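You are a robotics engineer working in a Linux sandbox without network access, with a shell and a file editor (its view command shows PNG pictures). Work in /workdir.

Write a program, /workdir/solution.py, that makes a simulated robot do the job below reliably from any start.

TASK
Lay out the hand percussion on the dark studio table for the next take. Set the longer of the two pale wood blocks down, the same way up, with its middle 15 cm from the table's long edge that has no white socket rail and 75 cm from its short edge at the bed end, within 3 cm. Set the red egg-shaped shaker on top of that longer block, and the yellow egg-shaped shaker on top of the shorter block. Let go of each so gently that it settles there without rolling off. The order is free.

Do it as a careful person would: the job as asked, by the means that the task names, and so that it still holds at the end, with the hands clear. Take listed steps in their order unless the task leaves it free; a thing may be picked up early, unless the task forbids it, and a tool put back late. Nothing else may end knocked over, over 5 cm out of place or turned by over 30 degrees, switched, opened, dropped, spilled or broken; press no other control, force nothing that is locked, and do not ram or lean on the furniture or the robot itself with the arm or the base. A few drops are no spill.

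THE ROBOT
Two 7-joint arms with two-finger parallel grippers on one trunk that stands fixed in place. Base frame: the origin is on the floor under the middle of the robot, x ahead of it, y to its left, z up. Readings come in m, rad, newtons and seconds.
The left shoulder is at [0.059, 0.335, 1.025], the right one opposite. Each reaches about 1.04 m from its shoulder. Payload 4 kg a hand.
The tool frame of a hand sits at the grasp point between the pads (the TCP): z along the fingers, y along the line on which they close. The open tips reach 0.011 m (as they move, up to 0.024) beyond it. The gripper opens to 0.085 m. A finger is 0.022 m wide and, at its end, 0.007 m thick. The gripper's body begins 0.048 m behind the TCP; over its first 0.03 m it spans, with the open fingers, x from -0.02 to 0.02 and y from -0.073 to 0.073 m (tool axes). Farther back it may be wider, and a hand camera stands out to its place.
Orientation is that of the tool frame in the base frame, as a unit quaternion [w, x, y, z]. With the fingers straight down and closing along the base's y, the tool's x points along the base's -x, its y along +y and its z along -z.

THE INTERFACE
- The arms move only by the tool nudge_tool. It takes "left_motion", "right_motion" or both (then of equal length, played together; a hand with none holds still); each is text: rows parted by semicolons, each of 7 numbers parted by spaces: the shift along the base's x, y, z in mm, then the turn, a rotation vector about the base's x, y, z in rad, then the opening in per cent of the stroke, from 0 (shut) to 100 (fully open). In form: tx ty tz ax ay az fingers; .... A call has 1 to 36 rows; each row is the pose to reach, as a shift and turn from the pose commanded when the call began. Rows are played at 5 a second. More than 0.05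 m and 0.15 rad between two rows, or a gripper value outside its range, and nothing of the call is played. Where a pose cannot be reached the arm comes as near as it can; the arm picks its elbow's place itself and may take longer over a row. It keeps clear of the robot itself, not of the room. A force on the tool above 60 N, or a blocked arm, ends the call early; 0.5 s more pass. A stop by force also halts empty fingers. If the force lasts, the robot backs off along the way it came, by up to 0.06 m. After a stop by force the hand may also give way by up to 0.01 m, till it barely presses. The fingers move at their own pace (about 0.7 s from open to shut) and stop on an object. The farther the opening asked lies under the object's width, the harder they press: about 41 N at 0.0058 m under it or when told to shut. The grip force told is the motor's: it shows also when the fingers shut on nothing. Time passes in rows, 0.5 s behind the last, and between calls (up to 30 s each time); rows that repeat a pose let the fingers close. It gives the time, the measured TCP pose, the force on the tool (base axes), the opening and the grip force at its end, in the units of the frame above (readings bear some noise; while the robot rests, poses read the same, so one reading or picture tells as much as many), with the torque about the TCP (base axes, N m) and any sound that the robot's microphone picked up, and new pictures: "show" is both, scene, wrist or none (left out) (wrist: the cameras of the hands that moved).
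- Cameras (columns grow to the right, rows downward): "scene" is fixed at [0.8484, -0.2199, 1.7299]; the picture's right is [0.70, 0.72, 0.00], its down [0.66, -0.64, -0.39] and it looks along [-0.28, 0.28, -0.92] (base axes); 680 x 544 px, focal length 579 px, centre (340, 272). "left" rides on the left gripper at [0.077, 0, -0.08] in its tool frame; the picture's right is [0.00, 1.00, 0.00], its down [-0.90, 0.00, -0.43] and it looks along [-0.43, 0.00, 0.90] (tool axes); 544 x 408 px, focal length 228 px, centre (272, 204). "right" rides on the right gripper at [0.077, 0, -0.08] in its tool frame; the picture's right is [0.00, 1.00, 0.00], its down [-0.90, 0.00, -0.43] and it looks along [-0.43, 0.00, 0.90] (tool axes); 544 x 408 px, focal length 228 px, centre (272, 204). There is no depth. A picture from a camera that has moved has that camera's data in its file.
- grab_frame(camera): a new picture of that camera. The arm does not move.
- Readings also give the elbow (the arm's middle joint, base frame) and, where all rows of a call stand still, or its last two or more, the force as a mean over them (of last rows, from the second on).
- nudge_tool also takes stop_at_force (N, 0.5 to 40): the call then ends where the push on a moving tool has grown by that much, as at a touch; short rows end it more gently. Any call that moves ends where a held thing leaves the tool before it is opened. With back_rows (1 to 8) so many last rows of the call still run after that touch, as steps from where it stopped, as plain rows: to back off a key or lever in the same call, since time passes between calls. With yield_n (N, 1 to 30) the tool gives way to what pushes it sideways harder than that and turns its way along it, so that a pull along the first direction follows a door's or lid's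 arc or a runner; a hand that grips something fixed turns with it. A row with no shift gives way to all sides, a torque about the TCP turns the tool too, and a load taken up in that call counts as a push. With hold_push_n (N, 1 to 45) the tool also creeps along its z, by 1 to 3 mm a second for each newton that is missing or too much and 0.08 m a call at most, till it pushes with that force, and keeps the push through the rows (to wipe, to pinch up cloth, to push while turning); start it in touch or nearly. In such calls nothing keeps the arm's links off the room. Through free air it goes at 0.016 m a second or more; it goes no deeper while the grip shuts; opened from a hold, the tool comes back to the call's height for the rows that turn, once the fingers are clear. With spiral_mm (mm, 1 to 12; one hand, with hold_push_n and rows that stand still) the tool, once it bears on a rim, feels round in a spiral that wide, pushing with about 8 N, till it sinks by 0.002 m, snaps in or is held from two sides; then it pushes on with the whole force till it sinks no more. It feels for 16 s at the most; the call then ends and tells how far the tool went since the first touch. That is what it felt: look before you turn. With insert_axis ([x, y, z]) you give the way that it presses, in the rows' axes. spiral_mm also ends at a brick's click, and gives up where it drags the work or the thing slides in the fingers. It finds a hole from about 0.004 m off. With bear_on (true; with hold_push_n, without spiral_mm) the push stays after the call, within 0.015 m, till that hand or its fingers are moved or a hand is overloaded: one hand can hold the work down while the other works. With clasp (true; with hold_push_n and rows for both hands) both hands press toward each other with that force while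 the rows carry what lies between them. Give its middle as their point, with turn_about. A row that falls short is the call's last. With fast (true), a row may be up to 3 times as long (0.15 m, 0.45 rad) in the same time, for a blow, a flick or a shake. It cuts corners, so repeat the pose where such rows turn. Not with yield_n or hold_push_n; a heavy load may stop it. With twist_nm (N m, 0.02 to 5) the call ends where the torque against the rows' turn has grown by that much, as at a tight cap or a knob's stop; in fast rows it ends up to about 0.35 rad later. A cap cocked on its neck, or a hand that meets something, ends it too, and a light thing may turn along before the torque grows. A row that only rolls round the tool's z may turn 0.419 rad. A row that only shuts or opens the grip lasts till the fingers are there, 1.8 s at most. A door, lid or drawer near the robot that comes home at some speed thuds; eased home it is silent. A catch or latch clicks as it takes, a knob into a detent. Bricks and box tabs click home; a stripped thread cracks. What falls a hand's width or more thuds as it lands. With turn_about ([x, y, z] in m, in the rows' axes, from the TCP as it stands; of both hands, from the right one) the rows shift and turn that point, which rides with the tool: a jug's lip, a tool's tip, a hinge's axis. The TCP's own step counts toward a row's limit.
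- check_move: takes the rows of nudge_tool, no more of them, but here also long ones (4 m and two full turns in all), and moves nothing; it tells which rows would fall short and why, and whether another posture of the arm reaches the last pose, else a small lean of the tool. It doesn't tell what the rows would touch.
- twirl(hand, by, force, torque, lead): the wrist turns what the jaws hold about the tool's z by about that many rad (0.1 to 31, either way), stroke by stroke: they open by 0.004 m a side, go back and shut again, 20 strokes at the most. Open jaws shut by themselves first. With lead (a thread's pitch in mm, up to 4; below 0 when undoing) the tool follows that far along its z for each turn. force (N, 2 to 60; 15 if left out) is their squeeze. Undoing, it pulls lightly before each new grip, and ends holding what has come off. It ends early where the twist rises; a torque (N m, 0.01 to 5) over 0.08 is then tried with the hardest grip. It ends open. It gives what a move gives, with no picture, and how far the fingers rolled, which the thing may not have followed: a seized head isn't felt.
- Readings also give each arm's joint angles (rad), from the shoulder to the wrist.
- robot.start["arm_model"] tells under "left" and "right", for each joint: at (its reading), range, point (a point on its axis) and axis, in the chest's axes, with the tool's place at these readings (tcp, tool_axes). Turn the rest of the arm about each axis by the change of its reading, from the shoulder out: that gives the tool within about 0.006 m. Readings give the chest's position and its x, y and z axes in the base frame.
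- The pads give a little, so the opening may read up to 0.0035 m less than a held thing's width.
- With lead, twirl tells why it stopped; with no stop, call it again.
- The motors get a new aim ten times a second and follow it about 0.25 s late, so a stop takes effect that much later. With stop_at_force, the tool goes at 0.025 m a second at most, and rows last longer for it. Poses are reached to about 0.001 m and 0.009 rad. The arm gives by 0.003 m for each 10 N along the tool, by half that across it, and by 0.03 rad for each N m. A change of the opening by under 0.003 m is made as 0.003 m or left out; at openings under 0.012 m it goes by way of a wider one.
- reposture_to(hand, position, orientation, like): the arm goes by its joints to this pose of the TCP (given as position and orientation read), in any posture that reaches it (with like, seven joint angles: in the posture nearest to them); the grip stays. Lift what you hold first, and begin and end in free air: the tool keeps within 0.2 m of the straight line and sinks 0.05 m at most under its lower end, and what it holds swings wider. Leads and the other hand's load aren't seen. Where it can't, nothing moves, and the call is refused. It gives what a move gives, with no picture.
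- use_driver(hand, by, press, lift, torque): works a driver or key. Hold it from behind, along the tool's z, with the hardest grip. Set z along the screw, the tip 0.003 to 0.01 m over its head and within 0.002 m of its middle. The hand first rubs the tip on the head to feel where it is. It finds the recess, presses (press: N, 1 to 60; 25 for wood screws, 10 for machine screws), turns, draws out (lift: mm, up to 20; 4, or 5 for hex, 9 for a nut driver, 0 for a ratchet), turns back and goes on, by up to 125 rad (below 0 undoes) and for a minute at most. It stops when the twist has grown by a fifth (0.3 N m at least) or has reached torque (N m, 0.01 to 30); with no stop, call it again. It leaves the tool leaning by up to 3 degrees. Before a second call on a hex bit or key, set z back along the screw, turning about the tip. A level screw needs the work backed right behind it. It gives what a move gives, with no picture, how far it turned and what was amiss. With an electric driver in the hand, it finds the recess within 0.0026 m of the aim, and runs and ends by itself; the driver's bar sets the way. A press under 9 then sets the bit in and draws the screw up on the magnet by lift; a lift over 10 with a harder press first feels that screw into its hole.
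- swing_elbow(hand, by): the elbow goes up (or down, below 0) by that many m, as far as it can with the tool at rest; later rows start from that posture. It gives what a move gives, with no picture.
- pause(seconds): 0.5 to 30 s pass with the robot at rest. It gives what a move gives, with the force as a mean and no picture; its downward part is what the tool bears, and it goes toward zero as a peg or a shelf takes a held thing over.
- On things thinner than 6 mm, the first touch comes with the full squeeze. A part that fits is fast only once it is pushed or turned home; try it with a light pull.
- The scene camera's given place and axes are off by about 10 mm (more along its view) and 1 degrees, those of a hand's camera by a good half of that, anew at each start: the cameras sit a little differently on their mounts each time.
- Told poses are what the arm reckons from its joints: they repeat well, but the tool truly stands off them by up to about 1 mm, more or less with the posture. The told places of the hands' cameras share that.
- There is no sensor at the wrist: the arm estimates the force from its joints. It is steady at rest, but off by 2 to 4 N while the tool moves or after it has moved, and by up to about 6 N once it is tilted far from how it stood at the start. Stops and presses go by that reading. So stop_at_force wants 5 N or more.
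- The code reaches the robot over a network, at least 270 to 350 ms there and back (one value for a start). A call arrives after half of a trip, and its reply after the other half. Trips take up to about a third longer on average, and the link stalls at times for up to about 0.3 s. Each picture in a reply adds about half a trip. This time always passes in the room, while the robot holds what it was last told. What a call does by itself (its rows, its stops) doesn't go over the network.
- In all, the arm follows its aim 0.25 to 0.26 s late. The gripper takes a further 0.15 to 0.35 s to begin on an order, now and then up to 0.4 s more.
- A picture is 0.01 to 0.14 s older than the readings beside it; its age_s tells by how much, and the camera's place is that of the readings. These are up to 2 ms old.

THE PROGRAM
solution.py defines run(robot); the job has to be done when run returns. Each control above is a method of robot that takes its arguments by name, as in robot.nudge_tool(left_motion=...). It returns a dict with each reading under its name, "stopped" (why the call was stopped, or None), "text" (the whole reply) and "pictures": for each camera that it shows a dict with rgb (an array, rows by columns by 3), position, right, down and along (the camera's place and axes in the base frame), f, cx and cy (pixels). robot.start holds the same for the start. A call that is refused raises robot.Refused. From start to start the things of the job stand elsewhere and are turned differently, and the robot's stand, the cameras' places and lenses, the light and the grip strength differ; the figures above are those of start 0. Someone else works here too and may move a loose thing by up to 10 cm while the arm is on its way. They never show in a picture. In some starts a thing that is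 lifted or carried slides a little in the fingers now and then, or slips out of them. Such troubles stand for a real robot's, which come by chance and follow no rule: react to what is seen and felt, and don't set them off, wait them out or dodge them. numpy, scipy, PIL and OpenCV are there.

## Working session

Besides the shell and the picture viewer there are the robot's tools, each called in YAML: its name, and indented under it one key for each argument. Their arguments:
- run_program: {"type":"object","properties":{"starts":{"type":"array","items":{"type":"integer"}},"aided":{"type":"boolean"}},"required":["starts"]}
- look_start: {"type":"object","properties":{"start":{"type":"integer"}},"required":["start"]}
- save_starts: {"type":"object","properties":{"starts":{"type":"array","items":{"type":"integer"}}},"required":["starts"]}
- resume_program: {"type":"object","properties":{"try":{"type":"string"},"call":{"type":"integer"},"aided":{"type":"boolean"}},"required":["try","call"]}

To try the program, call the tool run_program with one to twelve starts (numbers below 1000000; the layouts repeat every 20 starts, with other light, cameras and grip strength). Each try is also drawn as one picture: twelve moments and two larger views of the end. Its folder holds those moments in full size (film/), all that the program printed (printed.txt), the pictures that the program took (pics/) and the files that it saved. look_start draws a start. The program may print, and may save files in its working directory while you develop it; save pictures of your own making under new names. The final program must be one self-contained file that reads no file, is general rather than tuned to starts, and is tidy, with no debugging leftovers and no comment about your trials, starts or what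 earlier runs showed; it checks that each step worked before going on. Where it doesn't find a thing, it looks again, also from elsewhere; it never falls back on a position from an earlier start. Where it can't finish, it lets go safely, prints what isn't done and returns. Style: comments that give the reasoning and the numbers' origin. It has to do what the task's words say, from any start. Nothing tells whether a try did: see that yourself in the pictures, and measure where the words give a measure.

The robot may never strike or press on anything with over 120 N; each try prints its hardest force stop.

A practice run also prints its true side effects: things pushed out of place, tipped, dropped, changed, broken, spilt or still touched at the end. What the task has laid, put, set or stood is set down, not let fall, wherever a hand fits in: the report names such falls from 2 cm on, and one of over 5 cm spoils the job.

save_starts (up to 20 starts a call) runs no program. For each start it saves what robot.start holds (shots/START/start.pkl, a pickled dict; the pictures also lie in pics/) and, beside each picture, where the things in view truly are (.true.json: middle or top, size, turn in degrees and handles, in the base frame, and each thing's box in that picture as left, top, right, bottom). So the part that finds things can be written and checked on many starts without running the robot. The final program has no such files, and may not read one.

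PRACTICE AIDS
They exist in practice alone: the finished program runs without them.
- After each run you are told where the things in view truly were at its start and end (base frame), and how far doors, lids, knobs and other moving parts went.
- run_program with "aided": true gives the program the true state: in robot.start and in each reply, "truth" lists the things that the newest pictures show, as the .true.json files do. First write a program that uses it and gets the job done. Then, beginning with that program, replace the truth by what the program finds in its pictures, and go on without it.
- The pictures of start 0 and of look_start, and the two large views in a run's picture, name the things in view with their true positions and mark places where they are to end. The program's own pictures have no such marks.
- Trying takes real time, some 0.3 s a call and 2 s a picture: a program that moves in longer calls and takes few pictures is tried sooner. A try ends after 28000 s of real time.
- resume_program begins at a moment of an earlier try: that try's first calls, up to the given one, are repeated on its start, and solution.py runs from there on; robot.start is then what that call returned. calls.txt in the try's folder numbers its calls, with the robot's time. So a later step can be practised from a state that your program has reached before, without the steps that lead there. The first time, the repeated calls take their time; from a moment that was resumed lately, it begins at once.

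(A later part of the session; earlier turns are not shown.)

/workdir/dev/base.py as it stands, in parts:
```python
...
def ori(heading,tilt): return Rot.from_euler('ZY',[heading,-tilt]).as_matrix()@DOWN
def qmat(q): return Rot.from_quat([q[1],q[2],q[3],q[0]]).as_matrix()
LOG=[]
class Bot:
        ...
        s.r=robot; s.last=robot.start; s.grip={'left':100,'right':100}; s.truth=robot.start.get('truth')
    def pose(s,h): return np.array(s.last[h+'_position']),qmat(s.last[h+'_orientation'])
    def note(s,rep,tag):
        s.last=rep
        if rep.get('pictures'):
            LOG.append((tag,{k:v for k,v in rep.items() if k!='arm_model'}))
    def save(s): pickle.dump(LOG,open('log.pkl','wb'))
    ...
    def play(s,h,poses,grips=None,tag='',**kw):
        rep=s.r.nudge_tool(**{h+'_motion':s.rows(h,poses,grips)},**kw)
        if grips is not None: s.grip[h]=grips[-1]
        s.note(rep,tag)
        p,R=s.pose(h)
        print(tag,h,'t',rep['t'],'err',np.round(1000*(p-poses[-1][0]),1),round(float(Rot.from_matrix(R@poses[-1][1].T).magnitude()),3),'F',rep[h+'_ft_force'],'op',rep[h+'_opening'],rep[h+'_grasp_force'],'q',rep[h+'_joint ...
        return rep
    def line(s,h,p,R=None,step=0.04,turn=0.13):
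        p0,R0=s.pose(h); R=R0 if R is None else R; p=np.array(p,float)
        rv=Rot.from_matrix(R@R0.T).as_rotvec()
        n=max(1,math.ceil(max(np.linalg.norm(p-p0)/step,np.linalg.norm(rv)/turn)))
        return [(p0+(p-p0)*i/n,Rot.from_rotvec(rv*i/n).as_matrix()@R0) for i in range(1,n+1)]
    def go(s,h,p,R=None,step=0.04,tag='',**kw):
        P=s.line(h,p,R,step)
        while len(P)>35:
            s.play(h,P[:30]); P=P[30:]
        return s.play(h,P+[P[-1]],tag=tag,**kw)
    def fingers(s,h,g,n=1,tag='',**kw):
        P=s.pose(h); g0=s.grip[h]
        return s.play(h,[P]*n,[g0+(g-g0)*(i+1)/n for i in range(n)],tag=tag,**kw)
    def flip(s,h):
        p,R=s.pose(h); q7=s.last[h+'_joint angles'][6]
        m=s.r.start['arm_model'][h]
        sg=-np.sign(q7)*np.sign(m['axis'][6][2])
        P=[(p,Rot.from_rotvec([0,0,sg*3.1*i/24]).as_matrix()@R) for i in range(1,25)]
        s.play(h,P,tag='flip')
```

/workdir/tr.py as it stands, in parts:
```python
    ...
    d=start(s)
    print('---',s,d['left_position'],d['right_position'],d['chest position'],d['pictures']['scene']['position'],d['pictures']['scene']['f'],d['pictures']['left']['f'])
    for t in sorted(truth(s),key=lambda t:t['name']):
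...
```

```bash
cd /workdir; python3 - <<'E'
s=open('dev/base.py').read()
s=s.replace("        s.last=rep\n        if rep.get('pictures'):\n            LOG.append((tag,{k:v for k,v in rep.items() if k!='arm_model'}))","        s.last={**s.last,**rep}\n        if rep.get('pictures'):\n            LOG.append((tag,{k:v for k,v in s.last.items() if k!='arm_model'}))")
open('dev/base.py','w').write(s)
E
cat dev/base.py dev/e1.py > solution.py; ls -R runs | head -60; cat runs/002_start0/calls.txt | cut -c1-150
```

```text
runs:
002_start0

runs/002_start0:
calls.txt
film
film.png
log.pkl
pics
printed.txt
solution.py

runs/002_start0/film:
00_0s.png
01_7s.png
02_7s.png
03_15s.png
04_17s.png
05_20s.png
06_20s.png
07_23s.png
08_28s.png
09_35s.png
10_35s.png
11_38s.png

runs/002_start0/pics:
000_left.json
000_left.png
000_right.json
000_right.png
000_scene.json
000_scene.png
007_left.json
007_left.png
007_scene.json
007_scene.png
008_left.json
008_left.png
008_scene.json
008_scene.png
009_left.json
009_left.png
009_scene.json
009_scene.png
011_right.json
011_right.png
011_scene.json
011_scene.png
013_right.json
013_right.png
016_right.json
016_right.png
1 1.5 s nudge_tool
2 7.2 s nudge_tool
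3 9.1 s nudge_tool
4 14.8 s nudge_tool
5 16.7 s nudge_tool
6 20.1 s nudge_tool
7 22.5 s nudge_tool
8 26.2 s nudge_tool
9 28.2 s nudge_tool
10 31.0 s nudge_tool
11 35.0 s nudge_tool
12 36.8 s nudge_tool
13 37.2 s grab_frame
```

run_program:
  starts: [0]
  aided: true

```text
start 0: the program ran to its end; ended at 46 s after 20 calls; force stops 0; side effects: none; picture: runs/003_start0/film.png
truly, at the start (base frame, m): wood block middle [0.697, -0.288, 0.746], turned 20.0 degrees; studio table front top [0.73, 0.01, 0.725], turned 0.0 degrees; egg shaker middle [0.692, -0.166, 0.752], turned -46.0 degrees; egg shaker middle [0.853, 0.191, 0.752], turned 40.0 degrees; wood block middle [0.73, 0.411, 0.746], turned 25.0 degrees; egg shaker middle [0.67, 0.13, 0.752], turned 0.0 degrees
truly, at the end (base frame, m): wood block middle [0.697, -0.288, 0.746], turned 20.0 degrees; studio table front top [0.73, 0.01, 0.725], turned 0.0 degrees; egg shaker middle [0.692, -0.166, 0.752], turned -46.0 degrees; egg shaker middle [0.853, 0.191, 0.752], turned 40.0 degrees; wood block middle [0.73, 0.411, 0.746], turned 25.0 degrees; egg shaker middle [0.67, 0.13, 0.752], turned 0.0 degrees
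truly, parts that move: drum machine step eight button slides from 0 (shut) to 3 (open) mm: -0 at the start, -0 to -0 on the way, -0 at the end; drum machine step seven button slides from 0 (shut) to 3 (open) mm: -0 at the start, -0 to -0 on the way, -0 at the end; drum machine step six button slides from 0 (shut) to 3 (open) mm: -0 at the start, -0 to -0 on the way, -0 at the end; drum machine step three button slides from 0 (shut) to 3 (open) mm: -0 at the start, -0 to -0 on the way, -0 at the end; drum machine step two button slides from 0 (shut) to 3 (open) mm: -0 at the start, -0 to -0 on the way, -0 at the end; drum machine step four button slides from 0 (shut) to 3 (open) mm: -0 at the start, -0 to -0 on the way, -0 at the end; drum machine step one button slides from 0 (shut) to 3 (open) mm: -0 at the start, -0 to -0 on the way, -0 at the end; drum machine step five button slides from 0 (shut) to 3 (open) mm: -0 at the start, -0 to -0 on the way, -0 at the end
-0.438, 0.555, 0.173, 1.353, -0.159, 0.808, 0.129] None
sv left t 22.4 err [ 0.  -0.1  0.1] 0.006 F [-0.5, -1.4, -0.8] op 0.0853 0.2 q [-0.236, 0.707, 0.459, 1.405, -0.12, 0.698, -0.435] None
sv left t 26.1 err [ 0.4 -0.4 -0.2] 0.003 F [-0.3, -1.9, -1.3] op 0.0853 0.0 q [0.031, 0.358, 0.047, 1.669, -0.035, 0.681, 0.035] None
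sv right t 28.0 err [-0.6 -0.1 -0.2] 0.007 F [0.0, -1.6, -0.7] op 0.0853 0.0 q [0.052, 0.367, -0.079, 1.658, 0.113, 0.689, -0.19] None
geo left t 30.8 err [-0.7 -0.3  0.2] 0.008 F [0.5, 0.2, 0.2] op 0.0853 0.1 q [0.417, 0.581, 0.019, 1.271, -0.007, 1.293, -0.393] None
geo right t 34.9 err [-0.4  0.4 -0.6] 0.006 F [0.0, 0.5, -3.1] op 0.0853 0.0 q [-0.815, 1.356, -1.581, 1.623, -0.086, 0.761, 1.484] None
 left t 36.8 err [ 0.   0.  -0.2] 0.0 F [-0.5, 0.4, 0.4] op 0.0425 0.0 q [0.415, 0.579, 0.019, 1.271, -0.007, 1.292, -0.393] None
taken
geo left t 41.0 err [ 0.   0.1 -0.3] 0.005 F [1.4, -0.2, -0.7] op 0.0425 0.0 q [0.208, 0.613, -0.353, 1.257, 0.208, 1.309, 1.012] None
 left t 43.0 err [ 0.  -0.1  0.1] 0.002 F [1.4, -0.2, -0.7] op 0.0592 0.0 q [0.209, 0.613, -0.353, 1.257, 0.206, 1.309, 1.011] None
 left t 45.3 err [0. 0. 0.] 0.0 F [1.4, -0.2, -0.6] op 0.0853 0.1 q [0.209, 0.613, -0.353, 1.257, 0.206, 1.309, 1.011] None
{'stopped': None, 'text': 'left hand would fall short: row 6, 7, 8, 9, 10, 11, 12, 13 (row 6: joint 4 at its end (1 is at the shoulder); short by 0.023 m and 0.07 rad; no clear posture reaches the last pose from here)', 'left hand would fall short': 'row 6, 7, 8, 9, 10, 11, 12, 13 (row 6: joint 4 at its end (1 is at the shoulder); short by 0.023 m and 0.07 rad; no clear posture reaches the last pose from here)', 'truth': [{'name': 'wood block', 'centre': [0.697, -0.288, 0.746], 'size': [0.16, 0.06, 0.043], 'yaw': 20.0, 'tilt': 0, 'foot_top_z': [0.725, 0.768]}, {'name': 'studio table front', 'top': [0.73, 0.01, 0.725], 'size': [0.24, 1.48], 'yaw': 0.0}, {'name': 'egg shaker', 'centre': [0.692, -0.166, 0.752], 'size': [0.042, 0.042, 0.055], 'yaw': -46.0, 'tilt': 0, 'foot_top_z': [0.725, 0.78]}, {'name': 'egg shaker', 'centre': [0.853, 0.191, 0.752], 'size':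 [0.042, 0.042, 0.055], 'yaw': 40.0, 'tilt': 0, 'foot_top_z': [0.725, 0.78]}, {'name': 'wood block', 'centre': [0.73, 0.411, 0.746], 'size': [0.125, 0.06, 0.043], 'yaw': 25.0, 'tilt': 0, 'foot_top_z': [0.725, 0.768]}, {'name': 'egg shaker', 'centre': [0.67, 0.13, 0.752], 'size': [0.042, 0.042, 0.055], 'yaw': 0.0, 'tilt': 0, 'foot_top_z': [0.725, 0.78]}], 'pictures': {}}
```

```bash
cd /workdir; python3 -c "
import pickle
from PIL import Image,ImageDraw
L=pickle.load(open('runs/003_start0/log.pkl','rb'))
im=Image.new('RGB',(1632,1224));k=0
for tag,r in L:
  for c,p in r['pictures'].items():
    if c!='scene':
      im.paste(Image.fromarray(p['rgb']),((k%3)*544,(k//3)*408));k+=1
im.save('/tmp/a.png')
"
```

```text
(no output)
```

View /tmp/a.png

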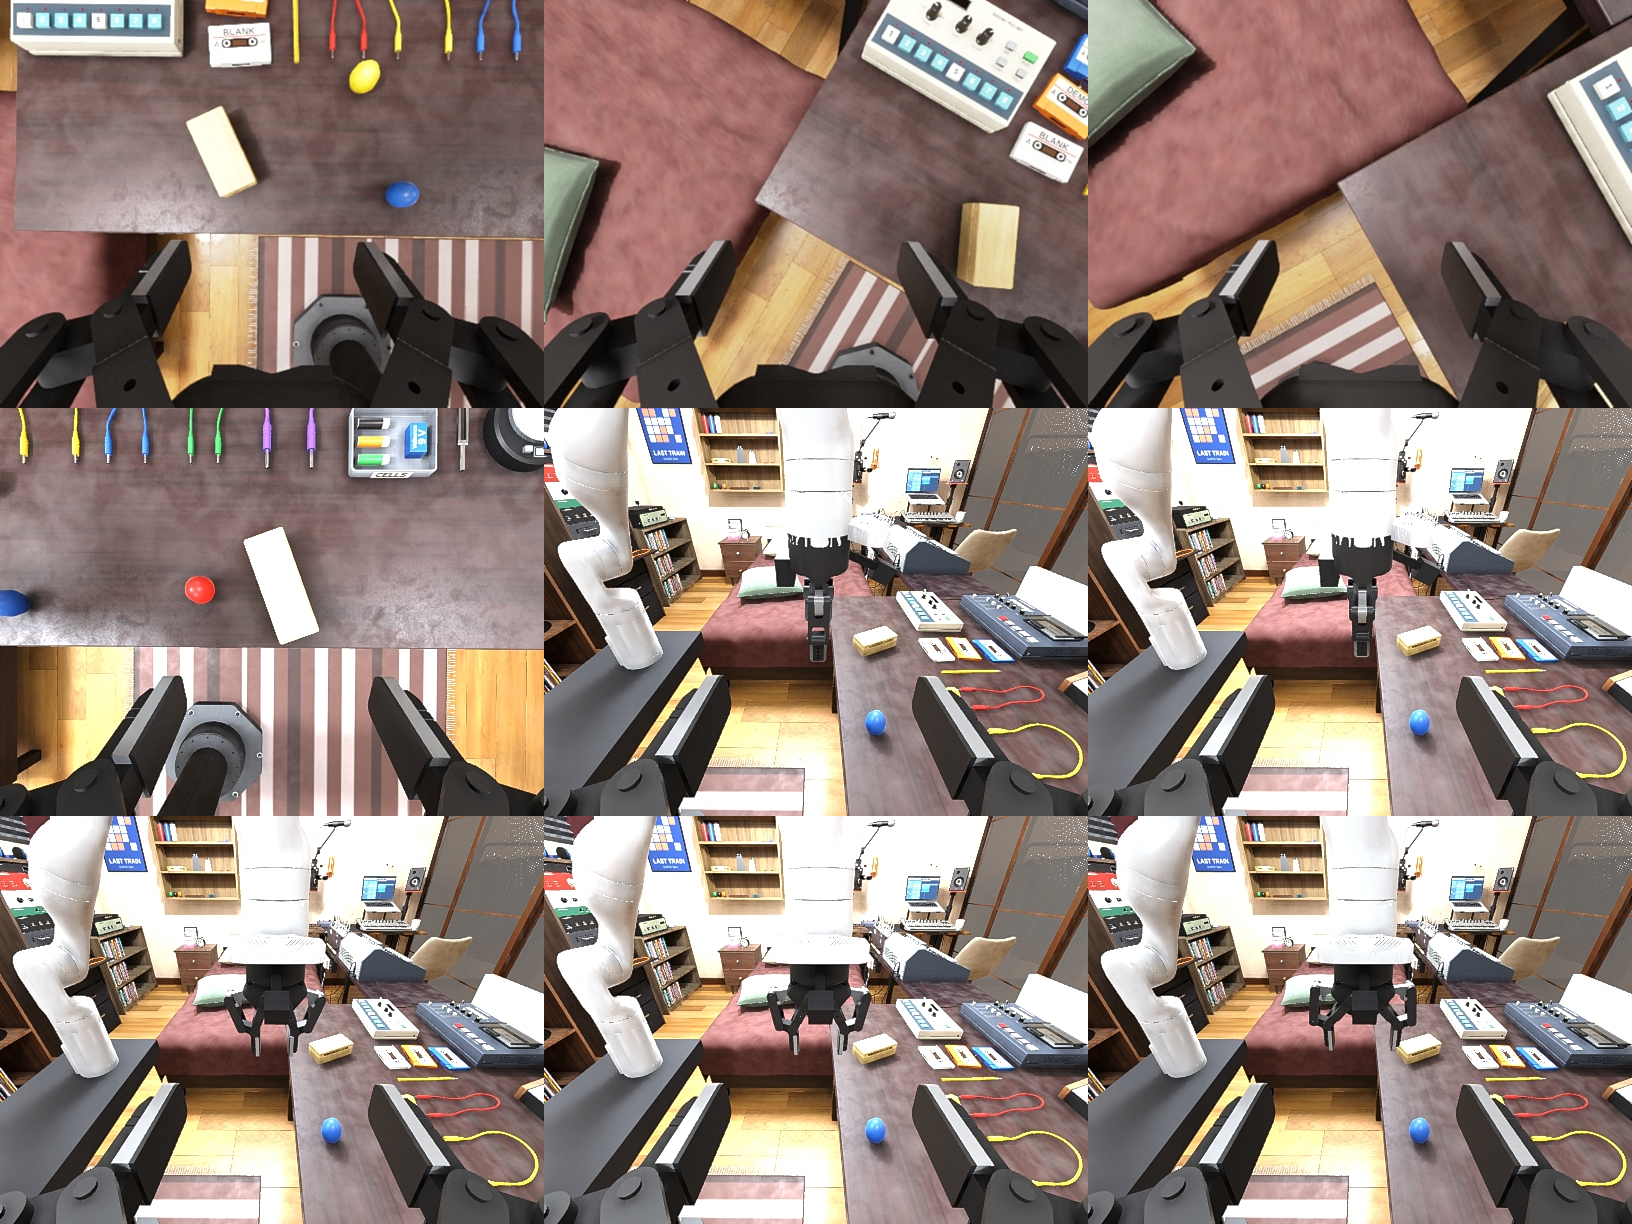

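```bash
cd /workdir; cat > /tmp/g.py <<'E'
import pickle,numpy as np,cv2,sys
sys.path.insert(0,'dev')
from base import *
L=pickle.load(open('runs/003_start0/log.pkl','rb'))
out=[]
for (tag,r),ax in zip(L[-5:],(None,0,1,1,1)):
    if ax is None: continue
    p=r['pictures']['right'];P=np.array(r['left_position']);R=qmat(r['left_orientation'])
    S=3
    a,z=np.meshgrid(np.arange(-120*S,120*S)/S/1000 if ax==0 else np.arange(-90*S,0*S+15*S)/S/1000,np.arange(-200*S,40*S)/S/1000)
    X=P+a[...,None]*R[:,ax]+z[...,None]*R[:,2]-p['position']
    u=p['cx']+p['f']*(X@p['right'])/(X@p['along']);v=p['cy']+p['f']*(X@p['down'])/(X@p['along'])
    im=cv2.remap((255*(p['rgb']/255.)**0.6).astype('uint8'),u.astype('f'),v.astype('f'),cv2.INTER_CUBIC)
    for k in range(-200,200,20):
        c=int((k-a[0,0]*1000)*S); rr=int((k+200)*S)
        cv2.line(im,(c,0),(c,2000),(0,255,0) if k else (255,0,0),1); cv2.line(im,(0,rr),(2000,rr),(0,255,0) if k else (255,0,0),1)
        cv2.putText(im,str(k),(c,10),0,0.35,(0,0,255));cv2.putText(im,str(k),(0,rr),0,0.35,(0,0,255))
    out.append(im)
cv2.imwrite('/tmp/a.png',np.hstack(out)[...,::-1])
E
python3 /tmp/g.py
```

```text
(no output)
```

View /tmp/a.png

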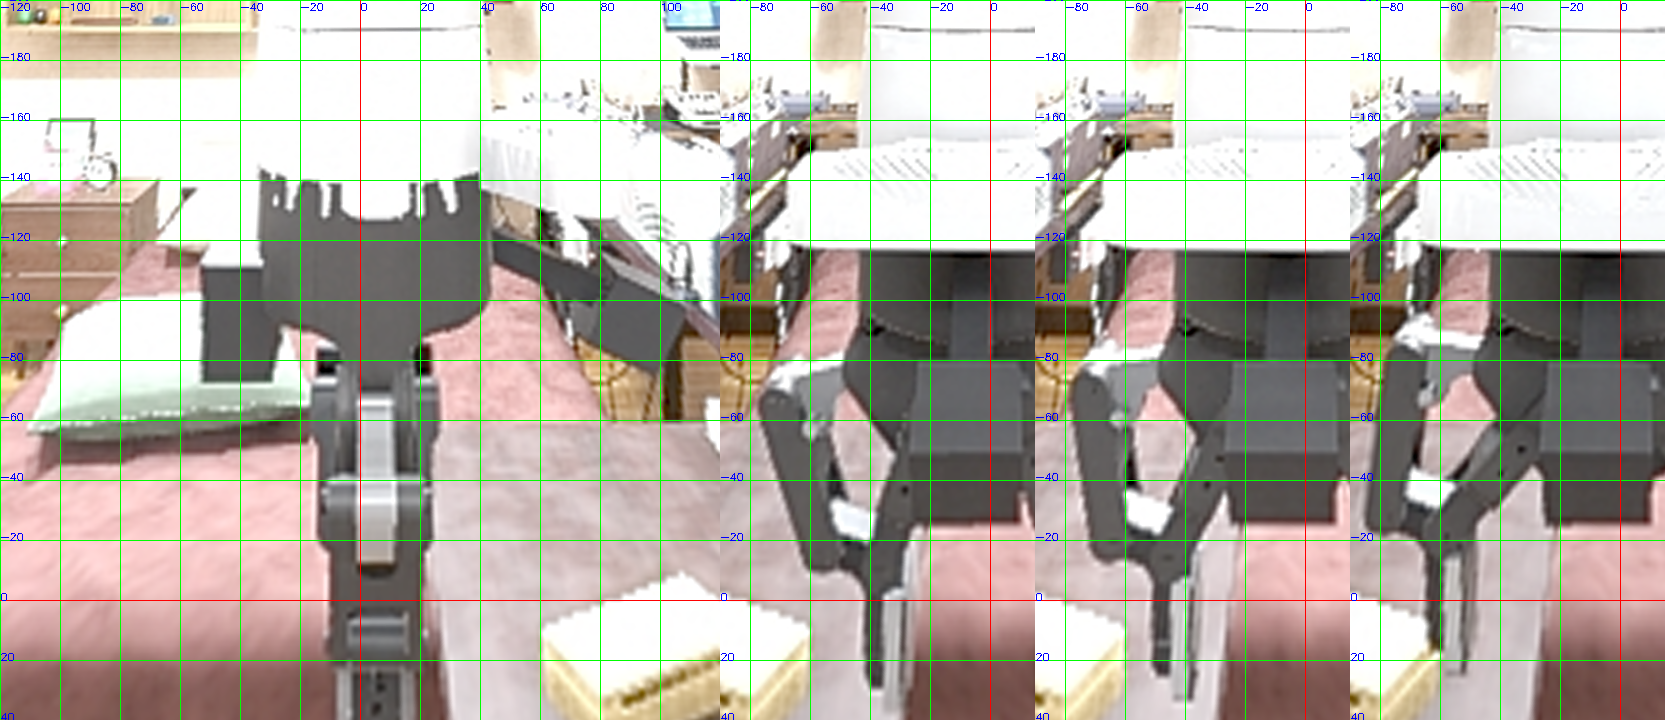

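```bash
cd /workdir; cat > dev/e2.py <<'E'
def show(b,name):
    rep=b.r.grab_frame(camera='scene')
    print('   ',name,[(t['name'][:4],t['centre'],t['yaw'],t['tilt']) for t in rep['truth'] if 'centre' in t and t['name'][:3] in('egg','woo')])
def lower(b,h,dz,step=0.001,f=5):
    p,R=b.pose(h); n=int(dz/step)
    return b.play(h,[(p-[0,0,step*(i+1)],R) for i in range(n)],tag='touch',stop_at_force=f)
def run(robot):
    b=Bot(robot); D=math.radians
    try:
        for h in ('left','right'):
            p,R=b.pose(h); b.go(h,[0.52,0.3 if h=='left' else -0.3,1.03],tag='up')
            b.flip(h)
        h='right'; R=ori(D(20),D(25)); c=np.array([0.697,-0.288,0.753])
        b.go(h,c+[0,0,0.1],R,tag='pre',show='wrist')
        b.go(h,c+[0,0,0.05],R,tag='pre',show='wrist')
        b.go(h,c,R,step=0.015,tag='at',show='wrist')
        b.fingers(h,62,tag='grip',show='wrist')
        b.go(h,c+[0,0,0.08],R,step=0.015,tag='lift',show='wrist'); show(b,'lift')
        g=np.array([0.75,0.02,0.753])
        b.go(h,g+[0,0,0.08],R,step=0.03,tag='carry',show='wrist'); show(b,'carry')
        b.go(h,g+[0,0,0.01],R,step=0.015,tag='low')
        lower(b,h,0.025); print(b.last['text']); show(b,'touch')
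        b.fingers(h,100,n=4,tag='open',show='wrist'); show(b,'open')
        b.go(h,g+[0,0,0.1],R,step=0.02,tag='away',show='wrist'); show(b,'away')
        for h,e,blk,hd in (('right',[0.692,-0.166],[0.75,0.02],20),('left',[0.853,0.191],[0.73,0.411],0)):
            R=ori(D(hd),D(25)); c=np.array(e+[0.757]); g=np.array(blk+[0.757+0.043])
            b.grip[h]=80
            b.go(h,c+[0,0,0.1],R,tag='pre',show='wrist')
            b.go(h,c+[0,0,0.05],R,tag='pre',show='wrist')
            b.go(h,c,R,step=0.015,tag='at',show='wrist')
            b.fingers(h,44,n=6,tag='grip',show='wrist'); show(b,'grip')
            b.go(h,c+[0,0,0.08],R,step=0.015,tag='lift',show='wrist'); show(b,'lift')
            b.go(h,g+[0,0,0.04],R,step=0.03,tag='carry',show='wrist'); show(b,'carry')
            b.go(h,g+[0,0,0.008],R,step=0.015,tag='low',show='wrist')
            lower(b,h,0.02); show(b,'touch')
            b.fingers(h,80,n=8,tag='open',show='wrist'); show(b,'open')
            b.go(h,g+[0,0,0.1],R,step=0.02,tag='away',show='wrist'); show(b,'away')
            b.go(h,[0.6,0.3 if h=='left' else -0.3,1.0],R,tag='park')
        # how does an egg behave when let go leaning?
        h='left'; R=ori(D(-20),D(15)); c=np.array([0.67,0.13,0.757])
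        for lean in (8,15,25,45):
            rep=robot.grab_frame(camera='scene')
            t=min((t for t in rep['truth'] if t['name']=='egg shaker'),key=lambda t:t['centre'][2]+0.1*np.linalg.norm(np.array(t['centre'])-c))
            if t['tilt']>5: break
            c[:2]=t['centre'][:2]
            b.go(h,c+[0,0,0.08],R,tag='pre'); b.go(h,c,R,step=0.015,tag='at')
            b.fingers(h,44,n=6,tag='grip')
            b.go(h,c+[0,0,0.01],ori(D(-20),D(15+lean if lean<40 else 15-lean)),step=0.015,tag='lean'); lower(b,h,0.02); show(b,'touch%d'%lean)
            b.fingers(h,80,n=8,tag='open'); show(b,'open')
            b.go(h,c+[-0.05,0.05,0.15],R,step=0.02,tag='away',show='wrist'); show(b,'away'); robot.pause(seconds=3); show(b,'later')
    finally: b.save()
E
cat dev/base.py dev/e2.py > solution.py
```

```text
(no output)
```

run_program:
  starts: [0]
  aided: true

```text
start 0: the program ran to its end; ended at 183 s after 93 calls; force stops 0; side effects: egg shaker  was pushed out of place; picture: runs/004_start0/film.png
truly, at the start (base frame, m): wood block middle [0.697, -0.288, 0.746], turned 20.0 degrees; studio table front top [0.73, 0.01, 0.725], turned 0.0 degrees; egg shaker middle [0.692, -0.166, 0.752], turned -46.0 degrees; egg shaker middle [0.853, 0.191, 0.752], turned 40.0 degrees; wood block middle [0.73, 0.411, 0.746], turned 25.0 degrees; egg shaker middle [0.67, 0.13, 0.752], turned 0.0 degrees
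truly, at the end (base frame, m): wood block middle [0.75, 0.02, 0.746], turned 20.0 degrees; studio table front top [0.73, 0.01, 0.725], turned 0.0 degrees; egg shaker middle [0.75, 0.02, 0.795], turned -47.0 degrees; egg shaker middle [0.73, 0.412, 0.795], turned 39.0 degrees; wood block middle [0.73, 0.411, 0.746], turned 25.0 degrees; egg shaker middle [0.64, 0.143, 0.743], turned 89.0 degrees; red patch cable plug middle [0.929, 0.184, 0.729], turned 90.0 degrees; yellow patch cable plug middle [0.929, 0.127, 0.729], turned 91.0 degrees; red patch cable plug middle [0.929, 0.236, 0.729], turned -91.0 degrees; yellow patch cable plug middle [0.929, 0.043, 0.729], turned -106.0 degrees; blue patch cable plug middle [0.929, -0.01, 0.729], turned -91.0 degrees; cassette middle [0.915, 0.39, 0.731], turned -86.0 degrees; pencil middle [0.974, 0.298, 0.728], turned 2.0 degrees; rechargeable battery middle [0.897, -0.429, 0.735], turned -90.0 degrees; blue patch cable plug middle [0.929, -0.07, 0.729], turned -97.0 degrees; purple instrument cable plug middle [0.941, -0.265, 0.731], turned 91.0 degrees
truly, parts that move: drum machine step eight button slides from 0 (shut) to 3 (open) mm: -0 at the start, -0 to -0 on the way, -0 at the end; drum machine step seven button slides from 0 (shut) to 3 (open) mm: -0 at the start, -0 to -0 on the way, -0 at the end; drum machine step six button slides from 0 (shut) to 3 (open) mm: -0 at the start, -0 to -0 on the way, -0 at the end; drum machine fill button slides from 0 (shut) to 3 (open) mm: -0 at the start, -0 to -0 on the way, -0 at the end; drum machine step five button slides from 0 (shut) to 3 (open) mm: -0 at the start, -0 to -0 on the way, -0 at the end; drum machine clear button slides from 0 (shut) to 3 (open) mm: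 -0 at the start, -0 to -0 on the way, -0 at the end; drum machine step four button slides from 0 (shut) to 3 (open) mm: -0 at the start, -0 to -0 on the way, -0 at the end
8] 0.004 F [0.3, 1.5, 1.6] op 0.0679 0.0 q [0.136, 0.602, -0.176, 1.541, 0.119, 0.744, 0.002] None
    away [('wood', [0.75, 0.02, 0.746], 20.0, 0), ('egg ', [0.75, 0.02, 0.795], -47.0, 0), ('egg ', [0.73, 0.412, 0.795], 39.0, 0), ('wood', [0.73, 0.411, 0.746], 25.0, 0), ('egg ', [0.673, 0.13, 0.752], 3.0, 0)]
    later [('wood', [0.75, 0.02, 0.746], 20.0, 0), ('egg ', [0.75, 0.02, 0.795], -47.0, 0), ('egg ', [0.73, 0.412, 0.795], 39.0, 0), ('wood', [0.73, 0.411, 0.746], 25.0, 0), ('egg ', [0.673, 0.13, 0.752], 3.0, 0)]
pre left t 160.4 err [-0.2 -0.4 -0.2] 0.008 F [-0.8, -0.1, 0.3] op 0.0679 0.1 q [0.232, 0.822, -0.14, 1.353, 0.141, 0.716, -0.054] None
at left t 162.7 err [ 0.3 -0.4  0. ] 0.003 F [-0.8, 0.0, 1.0] op 0.0679 0.0 q [0.248, 0.942, -0.112, 1.395, 0.154, 0.552, -0.077] None
grip left t 165.0 err [0.2 0.1 0.5] 0.0 F [-0.7, 0.1, 1.2] op 0.0384 2.1 q [0.248, 0.942, -0.112, 1.396, 0.152, 0.552, -0.077] None
lean left t 166.9 err [-0.4  0.5  0.1] 0.005 F [-0.9, 0.4, -1.5] op 0.0384 1.6 q [0.328, 0.876, 0.045, 1.869, 0.19, -0.311, -0.169] None
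touch left t 170.5 err [ 0.8  0.  10.3] 0.002 F [-1.3, 0.7, 1.2] op 0.0384 1.9 q [0.33, 0.901, 0.049, 1.864, 0.185, -0.328, -0.166] stopped in row 13 (left hand): the force on the tool changed by as much as was asked; the commanded pose now lies on the row's line, as far along as the tool got
    touch25 [('wood', [0.75, 0.02, 0.746], 20.0, 0), ('egg ', [0.75, 0.02, 0.795], -47.0, 0), ('egg ', [0.73, 0.412, 0.795], 39.0, 0), ('wood', [0.73, 0.411, 0.746], 25.0, 0), ('egg ', [0.676, 0.131, 0.753], 5.0, 25)]
open left t 173.5 err [-0.3  0.4  0.2] 0.002 F [-1.2, -1.6, -0.5] op 0.0679 0.1 q [0.33, 0.899, 0.049, 1.866, 0.185, -0.328, -0.166] None
    open [('wood', [0.75, 0.02, 0.746], 20.0, 0), ('egg ', [0.75, 0.02, 0.795], -47.0, 0), ('egg ', [0.73, 0.412, 0.795], 39.0, 0), ('wood', [0.73, 0.411, 0.746], 25.0, 0), ('egg ', [0.645, 0.142, 0.747], 51.0, 79)]
away left t 176.8 err [-0.2 -0.3  0.6] 0.003 F [1.1, -0.6, 0.1] op 0.0679 0.0 q [0.086, 0.614, -0.255, 1.527, 0.182, 0.757, -0.042] None
    away [('wood', [0.75, 0.02, 0.746], 20.0, 0), ('egg ', [0.75, 0.02, 0.795], -47.0, 0), ('egg ', [0.73, 0.412, 0.795], 39.0, 0), ('wood', [0.73, 0.411, 0.746], 25.0, 0), ('egg ', [0.64, 0.143, 0.743], 89.0, 96)]
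    later [('wood', [0.75, 0.02, 0.746], 20.0, 0), ('egg ', [0.75, 0.02, 0.795], -47.0, 0), ('egg ', [0.73, 0.412, 0.795], 39.0, 0), ('wood', [0.73, 0.411, 0.746], 25.0, 0), ('egg ', [0.64, 0.143, 0.743], 89.0, 96)]
```

```bash
cd /workdir; cat runs/004_start0/printed.txt | sed -e 's/ q \[[^]]*\]//' -e "s/('wood', [^)]*),\? \?//g" -e 's/: the force on the tool changed.*//' | cut -c1-170 | sed -n 5,95p | grep -v "^right_\|^left_\|chest"; python3 -c "
import pickle
from PIL import Image,ImageDraw
L=pickle.load(open('runs/004_start0/log.pkl','rb'))
print(len(L))
im=Image.new('RGB',(1632,1224));k=0
for i in (0,2,4,7, 8,10,11,13,15,16, 17,20,22,24,25,len(L)-1):
  tag,r=L[i]
  for c,p in r['pictures'].items():
    if c!='scene':
      a=Image.fromarray(p['rgb']).resize((408,306),Image.LANCZOS);ImageDraw.Draw(a).text((4,4),f'{i} {tag}',fill='lime')
      im.paste(a,((k%4)*408,(k//4)*306));k+=1
im.save('/tmp/a.png')
"
```

```text
pre right t 17.3 err [-0.3 -0.3 -0.4] 0.004 F [-1.3, -2.1, -0.7] op 0.0853 0.0 None
pre right t 19.0 err [ 0.   0.  -0.4] 0.004 F [0.1, -1.5, -0.6] op 0.0853 0.0 None
at right t 21.1 err [-0.2  0.4  0.2] 0.004 F [0.0, -1.1, -0.1] op 0.0853 0.0 None
grip right t 23.3 err [ 0.3 -0.2  0.6] 0.003 F [-1.0, -1.3, 0.2] op 0.0601 40.5 None
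lift right t 25.7 err [ 0.7 -0.1  0.5] 0.001 F [0.7, -0.6, -3.9] op 0.0601 40.5 None
    lift [('egg ', [0.692, -0.166, 0.752], -46.0, 0), ('egg ', [0.853, 0.191, 0.752], 40.0, 0), ('egg ', [0.67, 0.13, 0.752], 0.0, 0)]
carry right t 29.6 err [-0.3  0.5 -0.7] 0.004 F [-0.1, -1.5, -4.3] op 0.0601 39.9 None
    carry [('egg ', [0.692, -0.166, 0.752], -46.0, 0), ('egg ', [0.853, 0.191, 0.752], 40.0, 0), ('egg ', [0.67, 0.13, 0.752], 0.0, 0)]
low right t 32.5 err [-0.1  0.1  0.4] 0.004 F [-0.3, -0.8, -2.3] op 0.0601 40.0 None
touch right t 36.4 err [ 0.3 -0.3 15.3] 0.008 F [0.4, -1.5, -1.8] op 0.0601 39.9 stopped in row 15 (right hand)
t: 36.4
right joints allow a turn about the tool's z of: [3.491, -3.84]
stopped in row 15 (right hand)
    touch [('egg ', [0.692, -0.166, 0.752], -46.0, 0), ('egg ', [0.853, 0.191, 0.752], 40.0, 0), ('egg ', [0.67, 0.13, 0.752], 0.0, 0)]
open right t 39.1 err [-0.2 -0.4 -0.3] 0.0 F [0.6, -1.5, -1.7] op 0.0853 0.1 None
    open [('egg ', [0.692, -0.166, 0.752], -46.0, 0), ('egg ', [0.853, 0.191, 0.752], 40.0, 0), ('egg ', [0.67, 0.13, 0.752], 0.0, 0)]
away right t 41.9 err [-0.6  0.3  0.1] 0.003 F [1.5, 0.1, -1.8] op 0.0853 0.0 None
    away [('egg ', [0.692, -0.166, 0.752], -46.0, 0), ('egg ', [0.853, 0.191, 0.752], 40.0, 0), ('egg ', [0.67, 0.13, 0.752], 0.0, 0)]
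pre right t 45.0 err [ 0.2 -0.5  0. ] 0.005 F [0.0, -0.3, -0.5] op 0.0685 0.0 None
pre right t 46.6 err [0.  1.1 0.2] 0.005 F [-0.5, -1.9, -0.3] op 0.0685 0.1 None
at right t 48.7 err [-0.1 -0.2 -0.4] 0.005 F [0.3, -1.0, -0.5] op 0.0685 0.1 None
grip right t 51.3 err [0.1 0.  0.4] 0.0 F [0.2, -0.9, -0.5] op 0.0387 3.6 None
    grip [('egg ', [0.692, -0.166, 0.753], -47.0, 0), ('egg ', [0.853, 0.191, 0.752], 40.0, 0), ('egg ', [0.67, 0.13, 0.752], 0.0, 0)]
lift right t 54.4 err [ 0.2 -0.4 -0.2] 0.008 F [0.2, -1.3, -1.2] op 0.0387 3.5 None
    lift [('egg ', [0.692, -0.166, 0.832], -47.0, 1), ('egg ', [0.853, 0.191, 0.752], 40.0, 0), ('egg ', [0.67, 0.13, 0.752], 0.0, 0)]
carry right t 57.7 err [-0.3  0.4 -0.6] 0.005 F [0.0, -0.8, -1.2] op 0.0387 3.3 None
    carry [('egg ', [0.75, 0.021, 0.835], -47.0, 0), ('egg ', [0.853, 0.191, 0.752], 40.0, 0), ('egg ', [0.67, 0.13, 0.752], 0.0, 0)]
low right t 60.1 err [ 0.2 -0.7  0.5] 0.006 F [0.2, -1.6, 0.0] op 0.0387 3.7 None
touch right t 64.5 err [ 0.5  0.5 10.3] 0.007 F [0.3, -1.0, 0.6] op 0.0384 3.9 stopped in row 17 (right hand)
    touch [('egg ', [0.751, 0.02, 0.796], -47.0, 0), ('egg ', [0.853, 0.191, 0.752], 40.0, 0), ('egg ', [0.67, 0.13, 0.752], 0.0, 0)]
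open right t 67.7 err [-0.2  0.   0.1] 0.0 F [0.1, -0.2, -0.2] op 0.0679 0.1 None
    open [('egg ', [0.75, 0.02, 0.795], -47.0, 0), ('egg ', [0.853, 0.191, 0.752], 40.0, 0), ('egg ', [0.67, 0.13, 0.752], 0.0, 0)]
away right t 70.7 err [-0.3 -0.3  0.3] 0.005 F [0.7, -0.4, -1.4] op 0.0679 0.0 None
    away [('egg ', [0.75, 0.02, 0.795], -47.0, 0), ('egg ', [0.853, 0.191, 0.752], 40.0, 0), ('egg ', [0.67, 0.13, 0.752], 0.0, 0)]
park right t 74.5 err [ 0.   0.2 -0.5] 0.005 F [1.1, -1.2, -1.7] op 0.0679 0.1 None
pre left t 77.5 err [ 0.2 -0.2  0.2] 0.005 F [1.0, -0.3, -1.5] op 0.0685 0.1 None
pre left t 79.2 err [-0.3  0.7 -0.3] 0.006 F [-0.5, -0.4, 0.7] op 0.0685 0.1 None
at left t 81.3 err [ 0.3 -0.7  0.1] 0.004 F [-0.7, -0.2, 0.1] op 0.0685 0.0 None
grip left t 85.1 err [0.  0.1 0.2] 0.003 F [-0.6, -0.1, 0.3] op 0.0415 19.1 None
    grip [('egg ', [0.75, 0.02, 0.795], -47.0, 0), ('egg ', [0.853, 0.191, 0.753], 40.0, 0), ('egg ', [0.67, 0.13, 0.752], 0.0, 0)]
lift left t 88.1 err [0.1 0.2 0. ] 0.004 F [1.0, -0.6, -1.4] op 0.0415 19.6 None
    lift [('egg ', [0.75, 0.02, 0.795], -47.0, 0), ('egg ', [0.853, 0.192, 0.832], 40.0, 0), ('egg ', [0.67, 0.13, 0.752], 0.0, 0)]
carry left t 91.6 err [-0.3  0.3  0.2] 0.005 F [-1.3, -0.8, 0.1] op 0.0415 19.0 None
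    carry [('egg ', [0.75, 0.02, 0.795], -47.0, 0), ('egg ', [0.729, 0.412, 0.835], 39.0, 0), ]
low left t 94.0 err [-0.3 -0.1 -0.6] 0.005 F [0.5, -1.2, -0.1] op 0.0415 19.1 None
touch left t 97.7 err [ 1.2 -0.1 13.3] 0.002 F [-0.4, -1.2, 0.9] op 0.0415 18.8 stopped in row 13 (left hand)
    touch [('egg ', [0.75, 0.02, 0.795], -47.0, 0), ('egg ', [0.73, 0.412, 0.796], 39.0, 0), ]
open left t 101.2 err [-0.9  0.5 -0.3] 0.0 F [-1.5, -0.9, 0.2] op 0.0685 0.1 None
    open [('egg ', [0.75, 0.02, 0.795], -47.0, 0), ('egg ', [0.73, 0.412, 0.795], 39.0, 0), ]
away left t 104.1 err [ 0.3 -0.5  0.3] 0.003 F [0.2, -0.8, -1.9] op 0.0685 0.0 None
    away [('egg ', [0.75, 0.02, 0.795], -47.0, 0), ('egg ', [0.73, 0.412, 0.795], 39.0, 0), ]
park left t 106.9 err [-0.9 -0.3 -0.1] 0.007 F [1.2, -0.6, 0.5] op 0.0685 0.1 None
pre left t 110.0 err [ 0.3  0.3 -0.3] 0.003 F [0.0, 0.0, 0.6] op 0.0685 0.1 None
at left t 112.2 err [ 0.4  0.4 -0.8] 0.003 F [0.2, -0.1, 0.4] op 0.0685 0.1 None
grip left t 115.7 err [ 0.4 -0.5  1. ] 0.01 F [-0.7, -0.1, 0.6] op 0.0387 4.0 None
lean left t 117.2 err [-0.4  0.   0.1] 0.005 F [-0.1, 0.4, -0.7] op 0.0387 3.1 None
touch left t 121.2 err [ 0.  -0.5  9.3] 0.005 F [-0.8, -0.1, -1.0] op 0.0387 3.2 stopped in row 15 (left hand)
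    touch8 [('egg ', [0.75, 0.02, 0.795], -47.0, 0), ('egg ', [0.73, 0.412, 0.795], 39.0, 0), ('egg ', [0.671, 0.13, 0.753], 2.0, 1)]
open left t 124.5 err [-0.2  0.7  0.6] 0.003 F [0.4, -1.3, 0.3] op 0.0679 0.1 None
    open [('egg ', [0.75, 0.02, 0.795], -47.0, 0), ('egg ', [0.73, 0.412, 0.795], 39.0, 0), ('egg ', [0.671, 0.13, 0.752], 2.0, 0)]
away left t 128.0 err [ 0.2 -0.1  0.2] 0.004 F [-1.2, -0.3, 0.5] op 0.0679 0.1 None
    away [('egg ', [0.75, 0.02, 0.795], -47.0, 0), ('egg ', [0.73, 0.412, 0.795], 39.0, 0), ('egg ', [0.671, 0.13, 0.752], 2.0, 0)]
    later [('egg ', [0.75, 0.02, 0.795], -47.0, 0), ('egg ', [0.73, 0.412, 0.795], 39.0, 0), ('egg ', [0.671, 0.13, 0.752], 2.0, 0)]
pre left t 135.3 err [ 0.6 -0.3 -0.6] 0.004 F [0.9, 0.0, 0.4] op 0.0679 0.0 None
at left t 137.7 err [-0.5  0.5  0.4] 0.008 F [0.2, -1.0, -0.2] op 0.0679 0.1 None
grip left t 140.0 err [ 0.1 -0.2  0. ] 0.0 F [0.1, -1.0, -0.2] op 0.0384 1.8 None
lean left t 141.6 err [ 0.  -0.3  0.1] 0.004 F [1.1, 0.1, 0.3] op 0.0384 1.3 None
touch left t 146.3 err [-0.9  0.5  2.8] 0.0 F [0.4, 0.1, 1.0] op 0.0471 0.0 stopped in row 19 (left hand)
    touch15 [('egg ', [0.75, 0.02, 0.795], -47.0, 0), ('egg ', [0.73, 0.412, 0.795], 39.0, 0), ('egg ', [0.673, 0.13, 0.753], 3.0, 0)]
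open left t 149.5 err [ 1.  -0.1  1.5] 0.0 F [1.9, -0.4, 0.6] op 0.0679 0.1 None
    open [('egg ', [0.75, 0.02, 0.795], -47.0, 0), ('egg ', [0.73, 0.412, 0.795], 39.0, 0), ('egg ', [0.673, 0.13, 0.752], 3.0, 0)]
away left t 153.0 err [-0.5  0.  -0.8] 0.004 F [0.3, 1.5, 1.6] op 0.0679 0.0 None
    away [('egg ', [0.75, 0.02, 0.795], -47.0, 0), ('egg ', [0.73, 0.412, 0.795], 39.0, 0), ('egg ', [0.673, 0.13, 0.752], 3.0, 0)]
29
```

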